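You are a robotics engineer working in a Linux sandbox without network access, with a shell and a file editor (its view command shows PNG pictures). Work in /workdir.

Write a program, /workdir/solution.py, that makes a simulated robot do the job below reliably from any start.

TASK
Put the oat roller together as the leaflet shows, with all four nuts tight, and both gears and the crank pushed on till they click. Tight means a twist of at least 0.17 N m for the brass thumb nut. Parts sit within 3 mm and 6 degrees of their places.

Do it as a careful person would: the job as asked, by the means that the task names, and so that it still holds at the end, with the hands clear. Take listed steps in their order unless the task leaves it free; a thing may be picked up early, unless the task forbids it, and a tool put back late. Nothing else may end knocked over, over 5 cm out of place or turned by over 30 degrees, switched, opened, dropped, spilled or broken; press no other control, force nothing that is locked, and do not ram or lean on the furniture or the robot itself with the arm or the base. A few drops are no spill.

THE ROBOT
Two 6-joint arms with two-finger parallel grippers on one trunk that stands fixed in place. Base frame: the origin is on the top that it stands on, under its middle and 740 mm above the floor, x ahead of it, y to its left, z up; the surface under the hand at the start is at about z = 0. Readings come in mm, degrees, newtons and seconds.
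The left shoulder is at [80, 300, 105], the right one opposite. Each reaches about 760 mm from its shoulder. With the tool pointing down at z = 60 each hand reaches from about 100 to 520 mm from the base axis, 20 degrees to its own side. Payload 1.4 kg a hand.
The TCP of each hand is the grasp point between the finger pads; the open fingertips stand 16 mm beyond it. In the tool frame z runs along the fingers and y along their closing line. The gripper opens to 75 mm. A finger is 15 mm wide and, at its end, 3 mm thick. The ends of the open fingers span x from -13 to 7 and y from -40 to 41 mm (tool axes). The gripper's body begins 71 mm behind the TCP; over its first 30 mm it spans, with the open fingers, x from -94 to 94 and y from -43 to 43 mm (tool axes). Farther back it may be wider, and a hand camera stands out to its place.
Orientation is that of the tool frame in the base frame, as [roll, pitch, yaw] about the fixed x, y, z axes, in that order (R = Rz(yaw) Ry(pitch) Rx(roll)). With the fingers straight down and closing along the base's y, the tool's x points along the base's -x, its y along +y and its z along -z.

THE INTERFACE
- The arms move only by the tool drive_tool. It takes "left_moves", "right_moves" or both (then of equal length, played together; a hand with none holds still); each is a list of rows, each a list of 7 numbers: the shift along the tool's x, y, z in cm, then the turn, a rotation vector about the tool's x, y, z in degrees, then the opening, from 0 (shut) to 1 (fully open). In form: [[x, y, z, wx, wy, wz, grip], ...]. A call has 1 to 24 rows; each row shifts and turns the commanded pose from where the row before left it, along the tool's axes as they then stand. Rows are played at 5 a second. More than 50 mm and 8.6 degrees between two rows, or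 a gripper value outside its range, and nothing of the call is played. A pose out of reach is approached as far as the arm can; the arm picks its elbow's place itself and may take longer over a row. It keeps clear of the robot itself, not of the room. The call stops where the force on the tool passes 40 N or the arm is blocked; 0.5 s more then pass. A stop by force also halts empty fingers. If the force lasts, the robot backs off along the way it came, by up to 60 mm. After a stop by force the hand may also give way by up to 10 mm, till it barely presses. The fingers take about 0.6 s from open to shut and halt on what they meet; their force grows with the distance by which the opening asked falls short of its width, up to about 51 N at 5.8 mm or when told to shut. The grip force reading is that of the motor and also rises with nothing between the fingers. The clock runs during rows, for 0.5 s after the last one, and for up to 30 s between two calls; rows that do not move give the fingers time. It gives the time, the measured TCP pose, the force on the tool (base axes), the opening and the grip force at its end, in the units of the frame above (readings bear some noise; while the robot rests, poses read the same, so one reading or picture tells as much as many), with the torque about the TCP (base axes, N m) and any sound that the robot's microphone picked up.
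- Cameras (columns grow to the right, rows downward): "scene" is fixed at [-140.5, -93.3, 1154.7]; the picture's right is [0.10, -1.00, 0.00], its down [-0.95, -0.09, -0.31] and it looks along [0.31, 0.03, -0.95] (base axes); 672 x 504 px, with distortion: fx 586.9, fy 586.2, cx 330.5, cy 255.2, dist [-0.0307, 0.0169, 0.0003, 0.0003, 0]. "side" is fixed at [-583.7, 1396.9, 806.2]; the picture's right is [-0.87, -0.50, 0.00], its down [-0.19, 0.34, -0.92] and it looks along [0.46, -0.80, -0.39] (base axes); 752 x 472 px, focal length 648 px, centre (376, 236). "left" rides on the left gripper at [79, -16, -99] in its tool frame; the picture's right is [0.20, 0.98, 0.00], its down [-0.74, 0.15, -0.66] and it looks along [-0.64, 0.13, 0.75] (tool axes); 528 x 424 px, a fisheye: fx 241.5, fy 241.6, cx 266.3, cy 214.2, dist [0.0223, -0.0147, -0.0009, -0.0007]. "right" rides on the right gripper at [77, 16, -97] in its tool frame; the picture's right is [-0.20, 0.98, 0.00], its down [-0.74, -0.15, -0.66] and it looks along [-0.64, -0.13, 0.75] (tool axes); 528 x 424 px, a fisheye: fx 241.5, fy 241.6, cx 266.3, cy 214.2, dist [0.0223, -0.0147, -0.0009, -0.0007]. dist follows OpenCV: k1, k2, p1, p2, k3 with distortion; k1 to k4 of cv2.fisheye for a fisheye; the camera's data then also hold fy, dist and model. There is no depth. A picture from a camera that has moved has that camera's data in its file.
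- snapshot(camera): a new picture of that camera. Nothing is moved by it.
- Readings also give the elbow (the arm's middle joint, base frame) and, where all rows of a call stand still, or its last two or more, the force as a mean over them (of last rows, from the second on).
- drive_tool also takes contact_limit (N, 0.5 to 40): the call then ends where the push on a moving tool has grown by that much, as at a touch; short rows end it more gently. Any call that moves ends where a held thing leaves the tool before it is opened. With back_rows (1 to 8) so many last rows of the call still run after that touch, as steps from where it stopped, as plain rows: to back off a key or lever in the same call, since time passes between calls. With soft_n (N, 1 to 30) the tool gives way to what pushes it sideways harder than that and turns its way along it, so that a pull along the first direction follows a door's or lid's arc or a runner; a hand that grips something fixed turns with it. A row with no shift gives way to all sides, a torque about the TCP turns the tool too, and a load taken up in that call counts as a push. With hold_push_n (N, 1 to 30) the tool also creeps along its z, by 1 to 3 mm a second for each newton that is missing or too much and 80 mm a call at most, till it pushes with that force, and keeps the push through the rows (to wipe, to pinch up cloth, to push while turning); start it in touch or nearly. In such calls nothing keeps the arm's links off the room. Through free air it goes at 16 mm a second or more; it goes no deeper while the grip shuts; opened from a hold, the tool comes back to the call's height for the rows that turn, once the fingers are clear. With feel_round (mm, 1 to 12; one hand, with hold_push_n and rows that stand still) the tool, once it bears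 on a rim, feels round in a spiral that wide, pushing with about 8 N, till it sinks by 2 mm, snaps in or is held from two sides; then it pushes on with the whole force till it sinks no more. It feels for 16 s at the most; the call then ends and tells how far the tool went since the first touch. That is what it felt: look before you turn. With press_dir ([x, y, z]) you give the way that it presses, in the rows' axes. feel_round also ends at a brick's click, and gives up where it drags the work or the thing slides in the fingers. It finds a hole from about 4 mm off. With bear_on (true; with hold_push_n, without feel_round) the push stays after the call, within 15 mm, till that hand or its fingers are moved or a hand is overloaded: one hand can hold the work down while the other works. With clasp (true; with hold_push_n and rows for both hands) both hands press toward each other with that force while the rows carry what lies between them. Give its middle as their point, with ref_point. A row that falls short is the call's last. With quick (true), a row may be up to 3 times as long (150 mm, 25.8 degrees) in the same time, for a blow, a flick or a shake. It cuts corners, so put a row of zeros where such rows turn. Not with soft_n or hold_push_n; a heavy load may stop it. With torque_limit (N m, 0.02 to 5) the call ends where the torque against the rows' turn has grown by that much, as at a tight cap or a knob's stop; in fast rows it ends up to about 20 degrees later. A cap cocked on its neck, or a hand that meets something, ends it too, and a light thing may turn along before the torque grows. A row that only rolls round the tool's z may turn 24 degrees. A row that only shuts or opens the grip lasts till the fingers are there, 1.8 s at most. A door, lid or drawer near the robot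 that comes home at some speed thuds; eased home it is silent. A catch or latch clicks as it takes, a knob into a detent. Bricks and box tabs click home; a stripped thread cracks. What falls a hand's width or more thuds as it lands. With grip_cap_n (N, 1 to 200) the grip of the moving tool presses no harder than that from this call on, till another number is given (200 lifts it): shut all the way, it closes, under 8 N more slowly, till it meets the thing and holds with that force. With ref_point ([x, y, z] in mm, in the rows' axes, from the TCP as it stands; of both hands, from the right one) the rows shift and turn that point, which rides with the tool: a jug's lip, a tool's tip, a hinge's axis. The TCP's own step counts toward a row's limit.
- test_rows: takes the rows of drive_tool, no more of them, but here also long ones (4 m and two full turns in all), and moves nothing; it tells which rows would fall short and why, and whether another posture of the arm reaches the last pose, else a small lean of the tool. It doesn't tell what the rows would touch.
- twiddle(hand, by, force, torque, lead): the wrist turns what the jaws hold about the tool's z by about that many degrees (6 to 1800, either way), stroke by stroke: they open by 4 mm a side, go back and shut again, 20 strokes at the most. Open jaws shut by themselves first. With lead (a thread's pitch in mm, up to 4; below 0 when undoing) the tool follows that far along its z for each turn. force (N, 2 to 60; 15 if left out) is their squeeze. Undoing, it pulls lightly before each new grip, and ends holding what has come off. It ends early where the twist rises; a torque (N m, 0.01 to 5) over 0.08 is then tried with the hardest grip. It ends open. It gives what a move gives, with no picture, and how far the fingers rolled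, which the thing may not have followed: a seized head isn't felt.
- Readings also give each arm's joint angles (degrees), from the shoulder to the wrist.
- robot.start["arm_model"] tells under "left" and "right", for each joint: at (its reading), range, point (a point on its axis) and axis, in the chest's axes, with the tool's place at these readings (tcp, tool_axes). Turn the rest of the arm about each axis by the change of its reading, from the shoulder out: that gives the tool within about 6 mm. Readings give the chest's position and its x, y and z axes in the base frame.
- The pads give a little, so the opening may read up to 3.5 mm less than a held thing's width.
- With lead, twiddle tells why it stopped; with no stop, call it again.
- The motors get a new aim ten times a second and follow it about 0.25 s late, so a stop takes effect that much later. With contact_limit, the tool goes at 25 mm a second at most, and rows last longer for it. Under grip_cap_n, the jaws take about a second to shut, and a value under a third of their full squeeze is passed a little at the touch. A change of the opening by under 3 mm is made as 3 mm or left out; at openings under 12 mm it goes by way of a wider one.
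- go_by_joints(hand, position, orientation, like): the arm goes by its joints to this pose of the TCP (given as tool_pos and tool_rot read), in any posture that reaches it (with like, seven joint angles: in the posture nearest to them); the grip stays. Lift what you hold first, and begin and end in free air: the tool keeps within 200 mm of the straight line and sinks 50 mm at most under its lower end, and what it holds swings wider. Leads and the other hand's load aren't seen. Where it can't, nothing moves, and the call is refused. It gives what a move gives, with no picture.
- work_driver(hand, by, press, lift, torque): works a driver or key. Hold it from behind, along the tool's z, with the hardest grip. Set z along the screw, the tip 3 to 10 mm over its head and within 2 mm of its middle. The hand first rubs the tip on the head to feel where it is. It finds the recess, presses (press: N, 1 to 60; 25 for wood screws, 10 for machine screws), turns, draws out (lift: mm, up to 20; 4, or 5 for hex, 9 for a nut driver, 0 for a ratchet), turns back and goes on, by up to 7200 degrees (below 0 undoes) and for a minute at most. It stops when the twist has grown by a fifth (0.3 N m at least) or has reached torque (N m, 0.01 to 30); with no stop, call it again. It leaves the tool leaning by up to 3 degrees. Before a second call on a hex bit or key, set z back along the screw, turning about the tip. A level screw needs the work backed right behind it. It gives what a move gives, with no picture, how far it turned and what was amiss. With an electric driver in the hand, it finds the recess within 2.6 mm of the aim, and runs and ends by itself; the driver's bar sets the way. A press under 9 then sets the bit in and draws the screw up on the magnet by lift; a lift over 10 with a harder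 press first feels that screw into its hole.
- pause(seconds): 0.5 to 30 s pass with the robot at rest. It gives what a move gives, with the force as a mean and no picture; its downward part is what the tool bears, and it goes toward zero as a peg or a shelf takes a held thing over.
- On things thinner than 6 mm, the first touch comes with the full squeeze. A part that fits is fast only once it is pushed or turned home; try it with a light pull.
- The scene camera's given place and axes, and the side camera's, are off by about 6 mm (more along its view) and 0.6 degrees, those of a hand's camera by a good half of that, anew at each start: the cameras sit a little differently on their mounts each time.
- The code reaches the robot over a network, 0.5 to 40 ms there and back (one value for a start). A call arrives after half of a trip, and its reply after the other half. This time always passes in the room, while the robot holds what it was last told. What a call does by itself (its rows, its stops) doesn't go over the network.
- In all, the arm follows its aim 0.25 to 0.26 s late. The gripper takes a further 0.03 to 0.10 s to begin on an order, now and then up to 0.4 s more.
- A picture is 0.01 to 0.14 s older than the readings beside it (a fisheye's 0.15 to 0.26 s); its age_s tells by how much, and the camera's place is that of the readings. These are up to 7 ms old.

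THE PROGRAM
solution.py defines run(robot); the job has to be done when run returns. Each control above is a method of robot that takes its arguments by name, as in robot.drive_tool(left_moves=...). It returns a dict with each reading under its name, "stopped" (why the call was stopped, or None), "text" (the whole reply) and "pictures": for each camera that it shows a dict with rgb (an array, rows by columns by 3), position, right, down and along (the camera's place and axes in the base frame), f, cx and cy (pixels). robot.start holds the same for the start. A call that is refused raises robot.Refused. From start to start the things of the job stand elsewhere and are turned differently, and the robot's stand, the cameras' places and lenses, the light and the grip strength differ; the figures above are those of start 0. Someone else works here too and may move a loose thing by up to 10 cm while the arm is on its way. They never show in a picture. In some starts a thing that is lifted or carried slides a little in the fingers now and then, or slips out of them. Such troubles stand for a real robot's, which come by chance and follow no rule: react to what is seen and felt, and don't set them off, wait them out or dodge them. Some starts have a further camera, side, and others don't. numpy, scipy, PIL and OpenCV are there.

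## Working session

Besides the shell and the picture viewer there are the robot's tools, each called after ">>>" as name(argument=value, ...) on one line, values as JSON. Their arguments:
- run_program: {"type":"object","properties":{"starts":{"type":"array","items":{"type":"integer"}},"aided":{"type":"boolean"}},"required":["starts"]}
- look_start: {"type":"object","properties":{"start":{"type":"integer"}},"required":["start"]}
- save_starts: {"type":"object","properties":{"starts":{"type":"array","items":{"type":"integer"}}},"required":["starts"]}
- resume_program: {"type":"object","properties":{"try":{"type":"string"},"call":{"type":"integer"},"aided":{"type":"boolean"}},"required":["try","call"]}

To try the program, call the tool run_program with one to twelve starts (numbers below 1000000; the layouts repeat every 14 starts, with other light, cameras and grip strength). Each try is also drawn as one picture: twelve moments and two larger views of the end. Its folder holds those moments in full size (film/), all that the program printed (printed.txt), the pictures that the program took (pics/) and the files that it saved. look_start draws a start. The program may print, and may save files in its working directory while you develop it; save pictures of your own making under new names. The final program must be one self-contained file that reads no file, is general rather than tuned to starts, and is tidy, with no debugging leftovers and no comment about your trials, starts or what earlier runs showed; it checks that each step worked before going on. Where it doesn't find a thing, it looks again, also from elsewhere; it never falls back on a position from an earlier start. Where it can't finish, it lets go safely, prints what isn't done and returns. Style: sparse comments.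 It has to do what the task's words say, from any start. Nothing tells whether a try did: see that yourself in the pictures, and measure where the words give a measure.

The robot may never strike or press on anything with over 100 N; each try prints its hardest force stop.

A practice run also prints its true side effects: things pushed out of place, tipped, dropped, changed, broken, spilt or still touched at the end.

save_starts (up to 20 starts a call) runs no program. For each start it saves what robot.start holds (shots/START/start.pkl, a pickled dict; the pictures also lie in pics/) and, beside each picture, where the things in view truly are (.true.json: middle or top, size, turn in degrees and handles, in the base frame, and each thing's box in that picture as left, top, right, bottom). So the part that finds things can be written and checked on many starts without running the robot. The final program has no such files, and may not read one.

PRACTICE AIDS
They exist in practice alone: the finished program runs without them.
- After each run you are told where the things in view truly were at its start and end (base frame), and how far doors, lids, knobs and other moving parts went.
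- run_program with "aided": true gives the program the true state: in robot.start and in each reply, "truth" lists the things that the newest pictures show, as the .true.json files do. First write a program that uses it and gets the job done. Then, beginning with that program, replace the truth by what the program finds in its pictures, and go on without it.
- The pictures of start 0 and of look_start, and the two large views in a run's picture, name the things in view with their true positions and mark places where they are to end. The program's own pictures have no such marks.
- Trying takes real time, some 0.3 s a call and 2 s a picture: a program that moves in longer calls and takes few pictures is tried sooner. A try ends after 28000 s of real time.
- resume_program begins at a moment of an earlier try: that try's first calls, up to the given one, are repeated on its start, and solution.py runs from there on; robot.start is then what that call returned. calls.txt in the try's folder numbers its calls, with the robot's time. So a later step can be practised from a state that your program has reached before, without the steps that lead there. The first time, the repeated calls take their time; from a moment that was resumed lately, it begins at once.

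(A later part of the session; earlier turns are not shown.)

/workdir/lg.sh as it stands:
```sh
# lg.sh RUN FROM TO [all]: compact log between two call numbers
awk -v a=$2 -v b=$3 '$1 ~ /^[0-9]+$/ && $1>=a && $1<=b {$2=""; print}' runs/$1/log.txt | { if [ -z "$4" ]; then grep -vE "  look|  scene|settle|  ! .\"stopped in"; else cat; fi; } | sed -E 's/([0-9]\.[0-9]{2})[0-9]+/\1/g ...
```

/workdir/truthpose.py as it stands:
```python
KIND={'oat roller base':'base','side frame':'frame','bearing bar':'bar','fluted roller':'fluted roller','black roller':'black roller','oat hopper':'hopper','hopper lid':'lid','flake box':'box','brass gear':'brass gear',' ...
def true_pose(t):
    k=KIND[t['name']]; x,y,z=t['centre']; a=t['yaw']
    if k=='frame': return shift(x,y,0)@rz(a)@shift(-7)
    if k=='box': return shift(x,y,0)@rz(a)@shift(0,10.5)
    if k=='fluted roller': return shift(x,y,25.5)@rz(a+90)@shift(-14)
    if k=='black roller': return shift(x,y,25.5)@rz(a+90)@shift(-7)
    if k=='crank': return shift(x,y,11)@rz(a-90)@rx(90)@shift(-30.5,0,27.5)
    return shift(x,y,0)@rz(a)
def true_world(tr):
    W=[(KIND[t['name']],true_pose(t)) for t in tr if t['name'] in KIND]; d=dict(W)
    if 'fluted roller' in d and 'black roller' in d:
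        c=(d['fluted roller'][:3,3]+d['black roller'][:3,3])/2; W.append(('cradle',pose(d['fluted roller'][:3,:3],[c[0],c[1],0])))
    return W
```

```bash
cd /workdir; W=200 sh lg.sh 025_start65 651 722;  W=200 sh lg.sh 025_start65 755 792
```

```text
651  TRUTH base [384. -73.] -152 nut[ 38.8 -42.1 119. ]164 nut[-40.1 41.7 119. ]146 nut[-39.5 -42.4 119. ]-63
651  STEP OK nut clock 1203.2
651  CHECKPOINT white call 651
652  FETCH white gear [5.1] [2.7, 3.3, 3.4]
652  PICK white gear right [ 508. -212. -0.] tool z [ 0.07 0.25 -0.97] x [0.25 0.93 0.26] centre [0. 0. 9.] cost 0.37 5.1 6
659  closed 33.4 for 35 rel [-0.2 0.1 0.4 -0.3 -0.3 -0.1]
661  in hand [ 0.1 1.4 0.1 -0.5 -0. -0.1] 0.50 F [ 0.05 -0.26 -1.5 ] [0.01 0.01 0.01]
661  CARRY white gear 3.4 tool z [ 0.78 0.58 -0.25]
664  in hand [-0.1 3. -0. -1. -0.1 -0.2] 0.56 F [-0.73 -0.09 1.23] [0. 0.03 0.04]
666  in hand [-0.2 3.2 -0.2 -1.1 -0.1 0.1] 0.59 F [-1.58 -0.46 -1.26] [ 0.01 -0.03 -0.01]
672  bite [0. 0.] left 9.5 of 12 F [ 0.21 -0.78 0.43] [ 0.02 -0.05 0.04] off [ 0.2 0.2 0.1 -0.1 1.2 9.5]  CONTACT
675  in hand [-0.4 3.7 -0.4 -1.2 -0.2 0.3] 0.64 F [1.95 1.11 0.09] [ 0.03 -0.02 0. ]
680  bite [1.2 0. ] left 9.6 of 12 F [ 1.8 -1.39 -0.09] [-0.01 0.04 0.04] off [ 0.4 0. 0. -1.1 1.6 9.6]  CONTACT
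683  in hand [-0.5 4.4 -0.5 -1.4 -0.2 0.4] 0.56 F [0.92 0.13 0.17] [ 0.06 -0.01 0.01]
686  bite [-1.2 0. ] left 9.5 of 12 F [ 1.99 0.61 -1.36] [0. 0.03 0.02] off [ 0.8 -0.4 -0.3 1.1 5.2 9.5]  CONTACT
689  in hand [-3.4 6.5 -7. -4.8 -0.1 4.8] 0.63 F [ 0.58 1.1 -1.25] [ 0.01 -0.02 -0.06]
691  in hand [-3.1 6.8 -8.1 -5.3 -0. 5.8] 0.62 F [-1.7 0.33 -0.12] [-0.02 -0.01 0.03]
698  bite [0. 0.] left 5.9 of 12 F [-9.18 -6.18 6.18] [-0.05 -0.04 -0.15] off [ 0.8 -0.1 -0.3 0.8 2.4 5.9] None
699  slide 0 F [-2.4 -2.3 0.6] [ 0.01 0.02 -0.01] off [ 0.9 -0.3 -0.7 1.5 2.7 6.1]  CONTACT
701  slide 1 F [-1.7 -1.7 0. ] [ 0.02 -0.04 -0.01] off [ 1. -0.1 -0.3 0.8 2.5 6. ]  CONTACT
702  push 6 F 26.3 [-21.5 -15.54 8.68] [-0.1 0.1 -0.27] off [-4.45 -0.98 -3.5 ] 1.5 False
703  push 12 F 29.4 [-23.31 -18.68 6.6 ] [-0.09 0.2 -0.21] off [-3.02 0.21 -1.37] 1.1 False
704  push 18 F 29.0 [-23.62 -17.38 6.19] [-0.14 0.38 -0.13] off [-2.29 -0.08 -0.62] 0.9 False
705  push 24 F 25.3 [-21.68 -13.01 -2.59] [-0.06 0.23 -0.1 ] off [ 0.39 -1.12 0.83] 0.8 False
706  push 30 F 23.7 [-21.53 -10. -3.42] [-0.13 0.41 -0.05] off [ 4.31 -2.5 1.88] 1.6 False
711  inspect [0.58 0.48 0.51 0.42]
711  MISFIT white gear 0.55 [-0.6 0.5 0.2 0.2] [ 0.1 -0.2 0.1 -0.5 0.1 -0.6]
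711  MISFIT white gear 0.55 [-0.6 0.5 0.2 0.2] [ 0.1 -0.2 0.1 -0.5 0.1 -0.6]
711  MISFIT white gear 0.55 [-0.6 0.5 0.2 0.2] [ 0.1 -0.2 0.1 -0.5 0.1 -0.6]
711  POISE left 1.57 [ 0.93 0.21 -0.3 ] [-0.87 -0.49 0. ]
714  ! ['left hand out of reach, approached as far as the arm can: row 17 (row 17: the arm would meet the other arm; short by 5.0 mm and 0.0 degrees)']
714  TROUBLE Trouble('the left arm was stopped on its way: out of reach')
715  ! ['left hand out of reach, approached as far as the arm can: row 2 (row 2: the arm would meet the other arm; short by 7.0 mm and 0.0 degrees)']
719  inspect [0.89 0.86 0.86 0.86]
719  MISFIT white gear 0.85 [0.9 0.5 0.3 0.3] [-0. -0.3 0. 0.5 0.2 0.9]
719  MISFIT white gear 0.85 [0.9 0.5 0.3 0.3] [-0. -0.3 0. 0.5 0.2 0.9]
719  MISFIT white gear 0.85 [0.9 0.5 0.3 0.3] [-0. -0.3 0. 0.5 0.2 0.9]
719  POISE left 1.68 [ 0.93 0.22 -0.3 ] [-0.87 -0.49 0. ]
722  ! ['left hand out of reach, approached as far as the arm can: row 14 (row 14: the arm would meet the other arm; short by 6.0 mm and 0.0 degrees)']
722  TROUBLE Trouble('the left arm was stopped on its way: out of reach')
755  ! ['left hand out of reach, approached as far as the arm can: row 1 (row 1: the arm would meet the other arm; short by 4.0 mm and 0.0 degrees)']
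755  STEP FAILED white gear , 18), 30, opening)
756  FETCH brass gear [3.9] [2.8, 3.0, 3.2]
756  PICK brass gear right [ 395. -307. 0.] tool z [ 0.13 0.48 -0.87] x [0.22 0.84 0.5 ] centre [0. 0. 9.] cost 0.6 3.87 6
764  closed 25.5 for 27.5 rel [-0.2 -0.2 0.1 0.1 -0.2 -0.3]
766  in hand [-0.1 -0.2 -0.1 -0.5 -0. -0.3] 0.66 F [-0.75 0.56 -1.47] [ 0. -0.01 0.01]
766  CARRY brass gear 2.3 tool z [ 0.97 0.06 -0.25]
769  in hand [-0.3 -0.9 -0.4 -0.9 -0. 0.4] 0.65 F [-0.62 0.24 0.5 ] [ 0.01 0.02 -0.01]
771  in hand [-0.3 -0.5 -0.5 -1.2 -0.1 0.8] 0.59 F [-0.92 -1.5 -0.4 ] [-0.01 -0.01 -0.03]
777  bite [0. 0.] left 18.5 of 26 F [-1.65 -1.62 1.13] [-0.02 0.02 -0.01] off [-0. 0.2 0.3 -0.2 0.7 18.5] None
778  slide 0 F [-1.03 -1.59 -0.4 ] [-0.06 -0.02 -0.03] off [ 0. 0.1 0.3 -0. 0.8 3. ] None
779  push 6 F 9.9 [-9.64 -3.16 -1.85] [ 0.04 0.01 -0.06] off [-0.21 0.29 0.29] 0.4 False
780  push 12 F 15.1 [-13.05 -7.62 -0.29] [-0.01 0.05 -0.12] off [0.01 1.04 0.56] 0.7 False
781  push 18 F 15.8 [-15.46 -4.72 -2.79] [-0.15 0.06 -0.19] off [0.72 1.26 1.19] 1.2 False
782  push 24 F 24.1 [-20.17 -13.38 -4.39] [ 0.03 0.08 -0.17] off [0.63 1.98 1.45] 1.5 False
783  push 30 F 25.7 [-21.38 -14.4 -7.25] [-0.06 0.03 -0.28] off [1.89 3.1 2.02] 2.1 False
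787  inspect [0.43 0.4 0.47 0.46]
787  MISFIT brass gear 0.54 [2.9 1. 1.9 1.9] [-1.2 1.5 -0. -0.1 0.9 2.9]
790  inspect [0.78 0.72 0.7 0.74]
790  MISFIT brass gear 0.74 [0.6 0.6 0.2 0.2] [-0. 0.2 -0. -0.4 0.4 0.6]
790  MISFIT brass gear 0.74 [0.6 0.6 0.2 0.2] [-0. 0.2 -0. -0.4 0.4 0.6]
790  MISFIT brass gear 0.74 [0.6 0.6 0.2 0.2] [-0. 0.2 -0. -0.4 0.4 0.6]
790  POISE left 1.81 [ 0.93 0.22 -0.3 ] [-0.87 -0.5 0. ]
792  ! ['left hand out of reach, approached as far as the arm can: row 18 (row 18: the arm would meet the other arm; short by 14.0 mm and 0.0 degrees)']
792  TROUBLE Trouble('the left arm was stopped on its way: out of reach')
```

```bash
cd /workdir; cat mont.py; python3 mont.py runs/025_start44 3 0.62 676 679 683 693 743 793 crop=250,100,850,620
```

```text
import sys, cv2, numpy as np
# mont.py DIR cols scale n1 n2 ... [crop=x0,y0,x1,y1]
d, cols, sc = sys.argv[1], int(sys.argv[2]), float(sys.argv[3])
crop = next((list(map(int, a[5:].split(','))) for a in sys.argv[4:] if a.startswith('crop=')), None)
ims = []
for n in sys.argv[4:]:
    if n.startswith('crop='): continue
    dd, n = (n.split(':') if ':' in n else (d, n))
    im = cv2.imread('runs/%s/ov/%s.jpg' % (dd, n))
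    if im is None: print('none', n); continue
    if crop: im = im[crop[1]:crop[3], crop[0]:crop[2]]
    im = cv2.resize(im, None, fx=sc, fy=sc, interpolation=cv2.INTER_AREA if sc < 1 else cv2.INTER_CUBIC)
    cv2.putText(im, n, (5, 20), 0, 0.7, (255, 255, 0), 2); ims.append(im)
while len(ims) % cols: ims.append(0 * ims[0])
cv2.imwrite('/tmp/m.png', np.vstack([np.hstack(ims[i:i + cols]) for i in range(0, len(ims), cols)]))
none 676
none 679
none 683
none 693
none 743
none 793[ WARN:0@0.010] global loadsave.cpp:275 findDecoder imread_('runs/runs/025_start44/ov/676.jpg'): can't open/read file: check file path/integrity
[ WARN:0@0.010] global loadsave.cpp:275 findDecoder imread_('runs/runs/025_start44/ov/679.jpg'): can't open/read file: check file path/integrity
[ WARN:0@0.010] global loadsave.cpp:275 findDecoder imread_('runs/runs/025_start44/ov/683.jpg'): can't open/read file: check file path/integrity
[ WARN:0@0.010] global loadsave.cpp:275 findDecoder imread_('runs/runs/025_start44/ov/693.jpg'): can't open/read file: check file path/integrity
[ WARN:0@0.010] global loadsave.cpp:275 findDecoder imread_('runs/runs/025_start44/ov/743.jpg'): can't open/read file: check file path/integrity
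[ WARN:0@0.010] global loadsave.cpp:275 findDecoder imread_('runs/runs/025_start44/ov/793.jpg'): can't open/read file: check file path/integrity
Traceback (most recent call last):
  File "/workdir/mont.py", line 15, in <module>
    cv2.imwrite('/tmp/m.png', np.vstack([np.hstack(ims[i:i + cols]) for i in range(0, len(ims), cols)]))
                              ~~~~~~~~~^^^^^^^^^^^^^^^^^^^^^^^^^^^^^^^^^^^^^^^^^^^^^^^^^^^^^^^^^^^^^^^^
ValueError: need at least one array to concatenate
```

View /tmp/m.png

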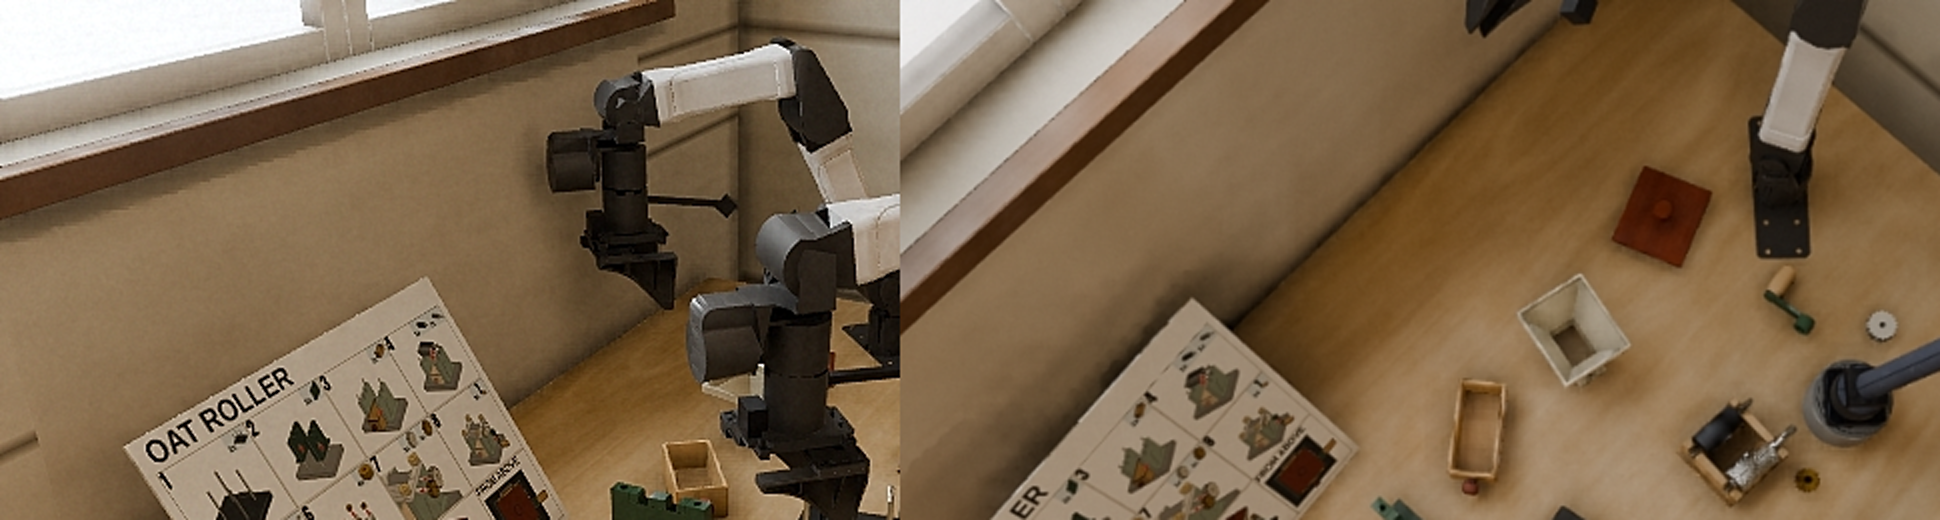

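```bash
cd /workdir; python3 mont.py 025_start44 3 1.3 676 679 683 693 743 793 crop=330,220,750,560
```

```text
(no output)
```

View /tmp/m.png

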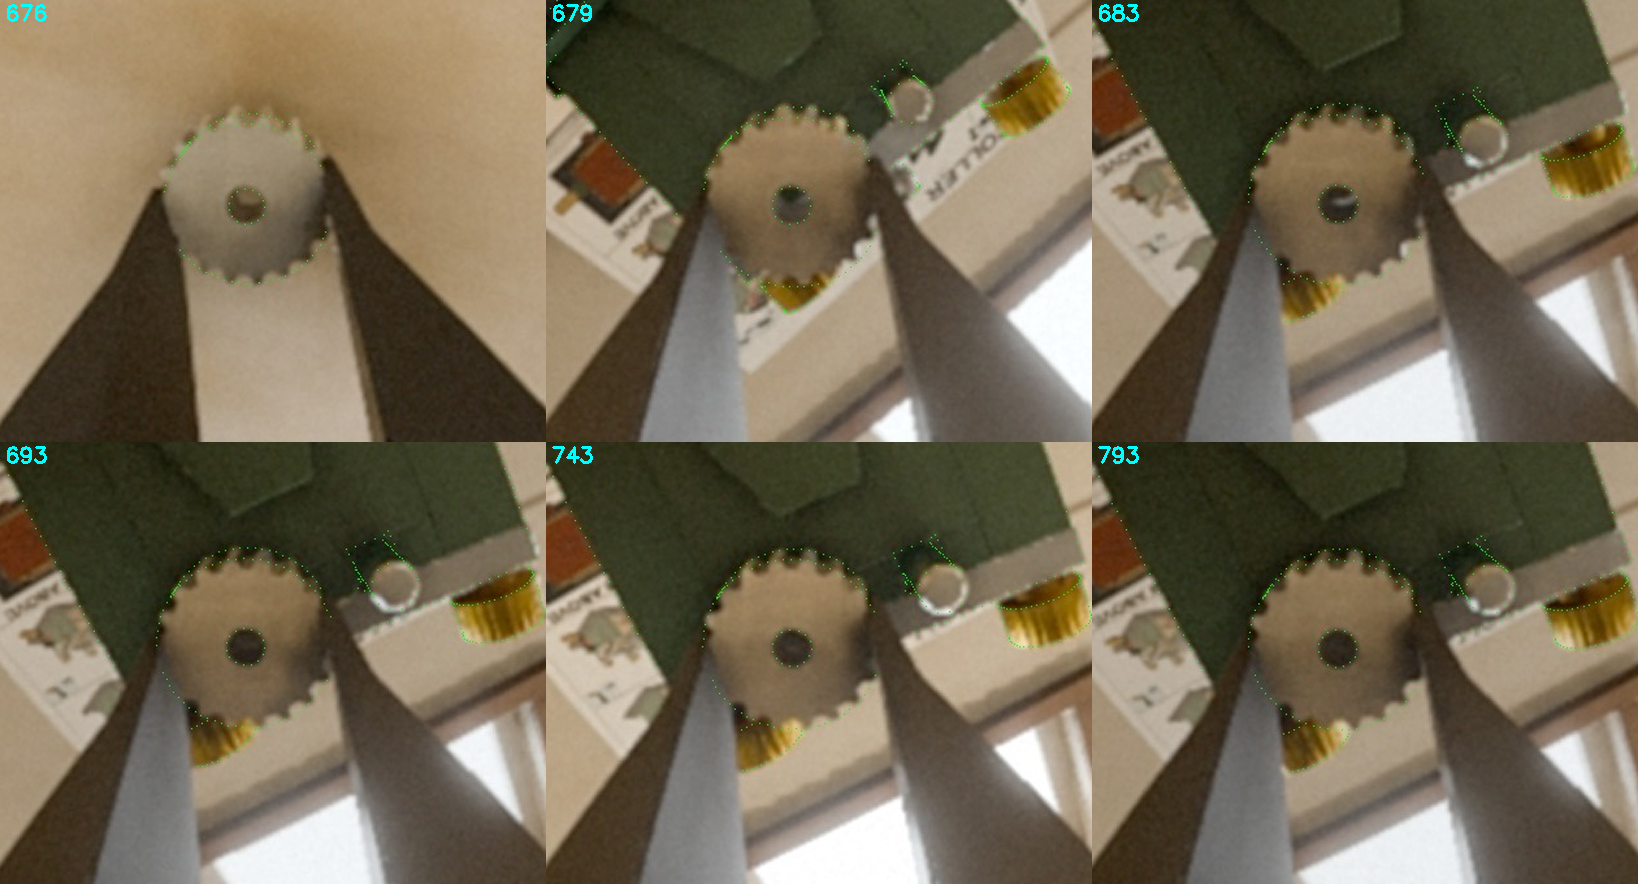

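```bash
cd /workdir; W=170 sh lg.sh 025_start65 813 886 | grep -vE "in hand|TRUTH differs" | uniq -f1;  grep -E "heard" runs/025_start65/log.txt | cut -c1-100
```

```text
813  ! ['left hand out of reach, approached as far as the arm can: row 1 (row 1: the arm would meet the other arm; short by 3.0 mm and 0.0 degrees)']
813  STEP FAILED brass gear , 18), 30, opening)
813  CHECKPOINT crank call 813
814  FETCH crank [] [3.4, 3.6, 3.8]
814  DRAW crank [ 716. -447. 11.] 672 [[-0.15, 0.76, -0.64], [0.46, 0.62, 0.64], [0.88, -0.2, -0.44]] [40.93 -1.34 9.27] [-55.99 12.51 -0. ] 1.0 5.0
821  over [0.74 0.68 5.95] [-6.24 1.52 0.14] [-14.57 63.03 51.3 0.36 87.36 40.15] None
822  pressed [-3.58 0.84 -5.39] [-4.14 0.99 4.6 ] None
823  drawn [-57.83 13.59 -4.06] [ 5.11 -1.29 3.36] None
825  after [-57.9 12.59 0.01] 0.73
825  DRAW crank [ 659. -434. 11.] 614 [[-0.24, 0.66, -0.71], [0.62, 0.67, 0.41], [0.74, -0.34, -0.57]] [40.95 -1.35 9.26] [-34.16 7.62 -0. ] 0.6 5.0
830  over [ 0.12 -0.07 5.81] [-5.32 0.95 -0.23] [-10.62 51.31 65.05 8.11 100.44 34.18] None
831  pressed [-4.99 1.58 -6.52] [ 3.91 -0.62 4.24] None
832  drawn [-37.61 8.26 -6.2 ] [ 5.09 -1.1 3.22] None
834  after [-38.73 6.3 -0. ] 0.73
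834  RELAY crank [ 620. -426. 11.] 2 5 [157. 84.]
834  PICK crank right [ 588. -401. 11.] tool z [ 0.49 0.09 -0.87] x [-0.85 -0.16 -0.5 ] centre [ 14. -0. -24.] cost 0.78 2.08 6
840  closed 5.3 for 6 rel [-0.2 -0.1 -0.2 0.1 0.3 -0.4]
842  CARRY crank 1.4 tool z [ 0.43 0.26 -0.86]
851  FETCH crank [5.1] [3.4, 3.6, 3.8]
851  PICK crank right [158. 84. 11.] tool z [-0.25 0.43 -0.87] x [ 0.43 -0.75 -0.5 ] centre [ 40. -0. -55.] cost 1.3 5.06 6
858  closed 20.9 for 22 rel [-0. -0.1 0. -0. -0.1 -0.4]
860  CARRY crank 2.1 tool z [ 0.02 0.97 -0.23]
872  bite [0. 0.] left 4.2 of 13 F [ 0.64 -0.85 -0.95] [ 0. -0.02 0.03] off [-0.3 0.1 -0.1 4.2 0. -0. ] None
873  push 6 F 8.0 [-7.15 -3.56 -2.09] [ 0.19 -0.26 0.11] off [-0.37 0.03 -0.95] 0.5 False
874  push 12 F 12.4 [-10.52 -6.63 -1.2 ] [ 0.28 -0.47 0.19] off [ 0.44 0.36 -1.27] 0.6 False
875  ! ['heard: snap']
875  push 18 F 13.3 [-10.47 -8.48 -2.63] [ 0.33 -0.47 0.22] off [ 2.71 0.12 -1.65] 1.0 True
879  inspect [0.75 0.72 0.74 0.73 0.73 0.73]
879  MISFIT crank 0.72 [0.8 0.1 0.5 6.3] [ 6.2 -0.4 0.3 0.8 0.1 0.1]
880  TRUTH base [387. -72.] -151 cra[ 90.8 -11.5 69. ]91
880  STEP OK crank clock 1673.5
880  SWING 6.24
880  POISE right 1.44 [-0.18 0.71 -0.68] [ 0.5 -0.86 -0. ]
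886  inspect [0.83 0.8 0.8 0.8 0.8 0.8 ]
886  MISFIT crank 0.79 [-0.3 0.5 0.4 1.3] [ 1.3 -0.2 -0.3 -0.3 0.2 -0.5]
886  SWING 1.26
886  STEP OK hang clock 1685.0
875 3410    ! ['heard: snap']
```

```bash
cd /workdir; W=170 sh lg.sh 025_start69 608 857 | grep -vE "TRUTH differs" | sed -E 's/(in hand.*) F \[.*/\1/' | uniq -f1
```

```text
608  TRUTH base [377. 43.] -166 nut[-38.3 -42. 119. ]-171 nut[ 40. -41.9 119. ]-85 nut[ 39.3 41.7 119. ]153
608  STEP OK nut clock 1186.7
608  CHECKPOINT white call 608
609  FETCH white gear [2.2, 4.9] [1.3, 1.6, 1.8]
609  PICK white gear right [ 329. -260. 0.] tool z [ 0. -0. -1.] x [-0. 1. -0.] centre [0. 0. 9.] cost 0.3 2.16 6
619  closed 33.3 for 35 rel [ 0.2 -0.2 0.1 -0.3 0.1 0.3]
621  in hand [-0. -1.6 0. -1.8 -0.1 3.2] 0.61
621  CARRY white gear 1.8 tool z [0.98 0.21 0.02]
624  in hand [-0.4 0.4 0. -0.6 -0.3 2.3] 0.56
626  in hand [-7.2 -0.6 -0.1 0.3 -1.3 0.6] 0.59
628  in hand [-7.7 -0.7 -0.1 0.4 -1.4 0.5] 0.64
628  TROUBLE Trouble('a pose is out of reach')
630  in hand [-7.8 -0.3 -0.1 0.6 -1.4 0.3] 0.57
630  CARRY white gear 0.9 tool z [ 0.13 0.03 -0.99]
634  in hand [-7.8 0.7 -0.2 0.3 -1.5 0.3] 0.55
640  FETCH white gear [2.2, 4.9] [1.4, 1.8, 1.9]
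640  PICK white gear right [ 329. -259. 0.] tool z [ 0. -0. -1.] x [ 0.26 -0.97 0. ] centre [0. 0. 7.5] cost 0.0 2.25 6
647  closed 33.4 for 35 rel [ 0.1 -0.1 -0.2 -0.3 0.4 -0.1]
649  in hand [-0.2 -1.3 -0. 0.2 0. 0.1] 0.52
649  CARRY white gear 1.8 tool z [0.98 0.22 0.02]
652  in hand [-0.6 -1.1 0. 0.2 0. -0. ] 0.53
654  in hand [-0.5 -0.3 -0. -0.7 -0. 0.7] 0.57
658  bite [0. 0.] left 4.3 of 12 F [-1.09 -1.16 0.27] [ 0.05 0. -0.01] off [ 0.1 -0.5 -0. 1.4 -0. 4.3] None
659  push 6 F 5.3 [-4.96 -2.25 1.28] [-0.03 0.07 0.05] off [ 0.55 -1.66 -0.37] 0.4 False
660  push 12 F 8.3 [-7.65 -3.77 0.64] [0.02 0.11 0.17] off [ 1.17 -2. 0.08] 0.6 False
661  push 18 F 11.5 [-10.96 -3.59 -3.34] [ 0.11 -0.03 0.18] off [ 1.69 -2.34 0.44] 0.7 False
662  push 24 F 16.8 [-16.5 -3.34 -2.48] [ 0.05 -0.02 0.15] off [ 2.6 -2.79 0.69] 0.8 False
663  push 30 F 17.3 [-17.49 -1.05 -5.09] [ 0.07 -0.03 -0.11] off [ 3.1 -3.21 0.94] 0.9 False
667  inspect [0.57 0.51 0.52 0.53]
667  MISFIT white gear 0.54 [0.4 0.2 1.3 1.3] [-0.6 1.1 -0. 0.2 -0. 0.4]
670  inspect [0.8 0.75 0.75 0.77]
670  MISFIT white gear 0.77 [-0.4 0.2 0.3 0.3] [-0.2 -0.2 -0. -0.2 -0.1 -0.4]
670  POISE right 1.07 [ 0.92 0.37 -0.15] [-0.97 -0.23 0. ]
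675  push 8 F 1.1 [-0.85 -1.22 -0.2 ] [ 0. -0.06 -0.01] off [1.13 0.62 2.27] 0.4 False
676  push 16 F 6.1 [-6.18 -0.35 -1.01] [ 0.03 -0.04 -0.05] off [2.25 0.47 2.39] 0.8 False
677  push 24 F 13.0 [-12.97 -1.54 -2.46] [ 0.03 -0.1 -0.04] off [2.93 0.29 2.9 ] 1.0 False
678  push 32 F 18.0 [-17.65 -3.64 -0.94] [-0.03 -0.15 -0.01] off [3.33 0.19 2.91] 1.1 False
679  push 40 F 26.6 [-25.7 -7. -1.16] [ 0.01 -0.17 0.05] off [ 4.13 -0.02 2.93] 1.1 False
680  push 48 F 29.5 [-28.4 -8.26 -2.68] [ 0.04 -0.15 0.05] off [ 4.66 -0.16 3.26] 1.2 False
683  inspect [0.56 0.52 0.53 0.54]
683  MISFIT white gear 0.52 [-0.7 0.5 0.8 0.8] [ 0.8 0. 0. -0.1 0.5 -0.7]
686  inspect [0.73 0.72 0.73 0.76]
686  MISFIT white gear 0.75 [0.9 1.6 5.3 5.3] [ 3.3 4. -0. 1.2 1.1 0.9]
686  POISE right 1.14 [ 0.92 0.37 -0.15] [-0.97 -0.23 0. ]
691  push 8 F 2.0 [-1.64 -1.58 -1.07] [ 0.03 -0.01 -0.04] off [1.62 1.01 2.6 ] 0.8 False
692  push 16 F 6.4 [-6.32 -1.02 0.17] [-0.01 -0.01 -0.02] off [2.5 0.92 2.53] 0.9 False
693  push 24 F 14.7 [-14.02 -4.78 -2.37] [ 0.08 -0.13 0.07] off [3.15 1.16 3. ] 1.0 False
694  push 32 F 18.6 [-17.85 -5.52 -2.13] [ 0.04 -0.09 0.03] off [3.63 1.08 2.97] 1.1 False
695  push 40 F 24.3 [-23.91 -4.32 -5.51] [ 0.02 -0.16 -0.02] off [4.43 0.57 3.45] 1.0 False
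696  push 48 F 28.9 [-27.83 -7.72 -2.07] [ 0.01 -0.12 0.04] off [6.27 0.4 3.49] 1.2 False
699  inspect [0.58 0.52 0.5 0.51]
699  MISFIT white gear 0.55 [-1.2 0.5 1.1 1.1] [ 1.1 0.1 0. -0.1 0.5 -1.2]
700  TRUTH base [378. 43.] -166 whi[53.6 16.5 96. ]90
700  STEP OK white gear clock 1362.9
701  FETCH brass gear [3.3] [1.9, 2.0, 2.3]
701  PICK brass gear right [ 561. -211. 0.] tool z [ 0.25 0.07 -0.97] x [-0.93 -0.25 -0.26] centre [0. 0. 9.] cost 0.37 3.31 6
708  closed 25.8 for 27.5 rel [-0. -0.3 0. -0.3 0.1 -0.9]
710  in hand [ 0. -1.3 -0. 0.5 0.1 0. ] 0.64
710  CARRY brass gear 2.1 tool z [ 0.87 0.49 -0.07]
713  in hand [ 0.3 0.3 -0.2 -0.1 0.2 0.4] 0.64
715  in hand [ 1.4 -2.7 -1.4 1.1 0.6 -0.2] 0.61
719  bite [0. 0.] left 17.9 of 26 F [-0.66 -0.58 -1.02] [ 0.03 0. -0.01] off [ 0.1 0.1 0.1 0.4 0. 17.9] None
720  slide 0 F [-1.15 -1.07 0.61] [ 0.03 0.01 -0.01] off [ 0.1 0.1 -0. 0.3 0. 2.5] None
721  push 6 F 6.0 [-5.54 -2.69 -0.05] [0. 0.05 0. ] off [-0.08 -0.51 0.03] 0.2 False
722  push 12 F 10.0 [-9.55 -2.92 -2.03] [ 0.07 0.12 -0.02] off [ 0.82 -0.62 0.05] 0.1 False
723  push 18 F 13.7 [-13.06 -4.19 -1.6 ] [0.04 0.14 0.03] off [ 1.37 -0.57 -0.13] 0.5 False
724  push 24 F 18.3 [-18.14 -2.97 -0.28] [-0.06 0.27 -0.04] off [ 2.44 -1.05 0.15] 0.5 False
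725  push 30 F 21.1 [-20.85 -3.69 -2.03] [ 0.02 0.19 -0.04] off [ 3.48 -1.11 0.14] 0.7 False
729  inspect [0.66 0.55 0.54 0.57]
729  MISFIT brass gear 0.62 [0.1 0.2 0.4 0.4] [-0.4 0. 0. -0. 0.2 0.1]
729  POISE right 1.23 [ 0.91 0.38 -0.15] [-0.97 -0.24 0. ]
733  push 8 F 3.5 [-3.76 0.78 -1.71] [ 0.05 -0.03 -0.04] off [ 1.04 -0.2 1.44] 0.8 False
734  push 16 F 12.5 [-11.85 -4.16 -0.02] [ 0.07 -0.06 -0.01] off [ 2.18 -0.36 1.38] 0.7 False
735  push 24 F 18.9 [-18.44 -3.99 -0.85] [ 0.06 -0.14 -0.03] off [ 3.1 -0.5 1.85] 1.0 False
736  push 32 F 22.2 [-21.86 -4.17 -4.44] [ 0.12 -0.2 -0.08] off [ 3.79 -0.6 2.07] 1.2 False
737  push 40 F 26.0 [-25.2 -6.53 -1.7 ] [ 0.06 -0.13 -0.02] off [5.59 1.55 2.15] 1.4 False
738  push 48 F 23.9 [-23.85 -3.31 -3.29] [ 0.01 -0.15 0.01] off [7.49 3.9 2.68] 2.0 False
741  inspect [0.57 0.56 0.55 0.52]
741  MISFIT brass gear 0.54 [0.6 0.4 0.8 0.8] [-0.4 0.7 0. 0.2 -0.4 0.6]
744  inspect [0.99 0.96 0.96 0.96]
744  MISFIT brass gear 0.96 [0. 1.4 1.5 1.5] [-1.2 -0.8 -0. -1.3 -0.4 0. ]
744  POISE right 1.24 [ 0.91 0.4 -0.05] [-0.98 -0.21 0. ]
749  push 8 F 2.5 [-2.29 -1.33 1.11] [-0.04 -0.02 0.04] off [ 1.36 -0.67 1.12] 0.7 False
750  push 16 F 7.7 [-8. 0.5 -1.33] [ 0.01 -0.08 -0.05] off [ 2.44 -0.95 1.45] 0.7 False
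751  push 24 F 14.5 [-14.72 -0.64 -2.24] [ 0.05 -0.14 -0.05] off [ 3.35 -1.26 2.02] 0.6 False
752  push 32 F 20.9 [-20.98 -2.1 -2.23] [ 0.07 -0.11 -0.09] off [ 4.55 -1.59 1.92] 0.8 False
753  push 40 F 25.7 [-25.39 -4.05 -3.15] [ 0.09 -0.19 -0.08] off [ 5.19 -2.15 2.18] 1.0 False
754  push 48 F 25.1 [-25.03 -2.97 -1.22] [ 0. -0.12 -0.03] off [7.92 1.72 2.06] 1.0 False
757  inspect [0.69 0.62 0.68 0.57]
757  MISFIT brass gear 0.66 [0.2 0.1 0.3 0.3] [-0.1 0.3 0. 0.1 -0.1 0.2]
758  TRUTH base [383. 49.] -170 bra[ 53.1 -15.5 96. ]90
758  STEP OK brass gear clock 1471.2
758  CHECKPOINT crank call 758
759  FETCH crank [] [3.6, 3.8, 3.8]
759  DRAW crank [ 766. -436. 11.] 719 [[0.31, 0.92, -0.25], [0.36, 0.13, 0.92], [0.88, -0.37, -0.29]] [43.85 0.67 9.26] [-68.74 13.24 -0. ] 1.4 5.0
765  over [0.45 0.14 6.24] [-6.03 1.28 0.66] [-10.83 73.99 42.03 -7.29 102.62 78.84] None
766  pressed [-1.36 -0.18 -5.76] [-1.64 0.3 4.86] None
767  drawn [-69.67 13.28 -5.35] [ 4.94 -0.83 3.23] None
769  after [-68. 14.24 -0. ] 0.71
769  DRAW crank [ 698. -422. 11.] 649 [[-0.01, 0.77, -0.64], [0.56, 0.53, 0.64], [0.83, -0.35, -0.44]] [43.55 0.71 9.26] [-34.37 6.6 -0. ] 0.9 5.0
774  over [0.46 0.31 5.91] [-4.95 0.13 0.02] [ -9.29 56.07 65.12 -3.52 103.02 51.24] None
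775  pressed [-6.03 -0.81 -7.06] [-3.46 0.29 4.31] None
776  drawn [-38.9 6.03 -7.29] [ 1.85 -0.85 3.06] None
778  after [-34.01 7.06 0.01] 0.64
778  DRAW crank [ 664. -414. 11.] 614 [[-0.54, 0.36, -0.76], [0.34, 0.92, 0.2], [0.77, -0.15, -0.62]] [42.95 0.87 8.73] [-34.39 6.5 -0. ] 0.7 5.0
783  over [-0.24 0.72 5.02] [-2.35 0.34 -0.45] [-9.86 55.59 55.14 18.63 91.93 15.36] None
784  pressed [-6.28 1.42 -7.9 ] [ 0.85 -0.27 2.25] None
785  drawn [-39.61 7.35 -8.26] [ 5.2 -0.76 2.14] None
787  after [-37.51 6.46 0.01] 0.67
787  DRAW crank [ 626. -407. 11.] 576 [[-0.66, -0.02, -0.75], [-0.02, 1.0, -0.0], [0.75, 0.02, -0.66]] [43.46 0.69 7.18] [-34.4 6.48 -0. ] 0.6 5.0
792  over [-0.87 0.37 4.99] [-4.07 0.63 0.21] [-11.75 48.13 67.15 18. 80.9 -8.83] None
793  pressed [-2.31 -0.42 -3.27] [ 3.52 -0.97 3.91] None
794  drawn [-38.46 5.79 -5.72] [ 4.74 -0.79 2.36] None
796  after [-40.51 9.84 0.01] 0.53
796  RELAY crank [ 586. -397. 11.] 2 8 [ 274. -131.]
796  PICK crank right [ 546. -408. 11.] tool z [ 0.29 0.57 -0.77] x [-0.35 -0.68 -0.64] centre [ 14. -0. -32.] cost 1.17 3.55 6
803  closed 5.3 for 6 rel [-0.1 -0.1 0.2 -0.4 -0. -0.1]
805  in hand [-0.1 0.3 -0. 0.3 0.1 -0.7] 0.91
805  CARRY crank 1.2 tool z [ 0.61 -0.18 -0.77]
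807  in hand [-0.1 -0. 0.1 0.3 0.1 -0.8] 0.93
813  FETCH crank [4.7] [3.6, 3.8, 3.8]
813  PICK crank right [ 276. -131. 11.] tool z [ 0.07 0.25 -0.97] x [-0.28 -0.92 -0.26] centre [ 40. -0. -55.] cost 1.07 4.75 6
819  closed 21.0 for 22 rel [-0. -0.2 0.2 -0.2 -0.6 -0.3]
821  in hand [ 0.3 -0.3 0.2 -0. 0.1 0.3] 0.89
821  CARRY crank 2.5 tool z [ 0.1 0.96 -0.25]
823  in hand [ 0.2 -0.1 0.3 -0.2 0. 0.8] 0.78
825  in hand [ 0.2 -0.2 0.2 -0.4 0. 1. ] 0.79
832  bite [0. 0.] left 8.6 of 13 F [-3.33 -1.66 2.24] [ 0.06 -0.12 -0.06] off [ 0. 0.2 0.6 8.6 -1.2 1.2] None
835  in hand [ 0.2 -0.3 0.1 -0.6 -0. 1.2] 0.78
838  bite [1.2 0. ] left 8.5 of 13 F [-3.73 -2.91 1.4 ] [ 0.13 -0.12 -0.05] off [-0.6 -0. 0.9 8.5 -1.2 0.7] None
841  in hand [ 0.2 -0.4 0.1 -0.7 -0. 1.3] 0.76
843  bite [-1.2 0. ] left 4.8 of 13 F [-0.81 -0.45 1.38] [-0.06 -0.01 0.01] off [-0.1 -0.1 0.1 4.8 0.5 0.2] None
844  push 6 F 6.5 [-6.17 -2.72 0.37] [ 0.05 -0.22 0.06] off [ 1.83 -0.96 -0.13] 0.7 False
845  push 12 F 6.9 [-6.71 -1.85 -2.16] [ 0.11 -0.32 0.28] off [ 3.78 -1.01 -0.5 ] 1.1 False
846  ! ['heard: snap']
846  push 18 F 12.3 [-11.96 -2.82 0.4 ] [ 0.03 -0.45 0.39] off [ 7.06 -1.53 -1.23] 2.2 True
850  inspect [0.83 0.8 0.79 0.79 0.8 0.79]
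850  MISFIT crank 0.79 [ 0.2 0.8 0.4 14.9] [14.9 -0.1 0.4 0.2 0.8 -0. ]
851  TRUTH base [383. 49.] -170 cra[89.8 -8.7 70. ]90
851  STEP OK crank clock 1622.6
851  SWING 14.88
851  POISE right 1.05 [ 0.03 0.99 -0.16] [ 0.17 -0.98 -0. ]
857  inspect [0.66 0.64 0.64 0.64 0.64 0.63]
857  MISFIT crank 0.63 [0.5 1. 0.2 2.9] [ 2.9 -0. 0.2 0.5 1. 0.3]
857  SWING 2.92
857  STEP OK hang clock 1632.2
```

```bash
cd /workdir; ls; wc -l src/*; cat mk.sh; cat e.py; ls runs | tail -8
```

```text
ba1.pkl
ba1.py
ba2.pkl
ba2.py
ba_lib.py
col.py
dev.py
dims.py
e.py
e_far.py
e_roll.py
ed.py
exp_lib.py
fd.py
fing.py
fit1.py
fs.py
kin1.py
kin2.py
kin3.py
layouts.pkl
lg.sh
lib0.py
m1.py
m2.py
m3.py
m4.py
mall.sh
mem.py
mem1.py
mem2.py
mk.sh
mkx.sh
mock.py
mont.py
more
ov.py
ov2.py
pics
plot.py
rep.sh
runs
seatpaths.pkl
shots
solution.py
src
start0
sv.py
t1.py
t2.py
t3.py
t4.py
tr.py
truthpose.py
v
vw.py
   235 src/a_geom.py
   149 src/b_shape.py
    67 src/c_view.py
   133 src/d_parts.py
   445 src/e_world.py
   263 src/g_plan.py
   307 src/h_find.py
   145 src/h_marm.py
   143 src/i_a_scout.py
   335 src/i_job.py
   203 src/j_move.py
   268 src/k_haul.py
   322 src/l_job.py
    94 src/z_dev.py
  3109 total
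cat src/*.py truthpose.py ${1:-e.py} > solution.py


def run(robot):
    robot = Counter(robot)
    job = Job(robot)
    log('cwd', os.getcwd(), os.cpu_count())
    for f, *a in job.steps():
        if time.time() - T0 > TIME_CAP: break
        name = a[0] if a and isinstance(a[0], str) else f.__name__
        if name in ('white gear', 'crank') or name == 'nut' and not any(t.done for t in job.world.of('nut')): checkpoint(job, name.split()[0])
        try:
            job.persist(f, *a); log('STEP OK', name, 'clock', Counter.last.get('clock'))
        except Exception:
            log('STEP FAILED', name, traceback.format_exc()[-600:])
            if name in ('survey', 'frame', *ROLLERS): break
    for arm in job.arms:
        with suppress(Exception): job.park(arm)
    log('END')


TIME_CAP = 7000
023_start77
023_start91
024_start2
024_start3
025_start44
025_start45
025_start65
025_start69
```

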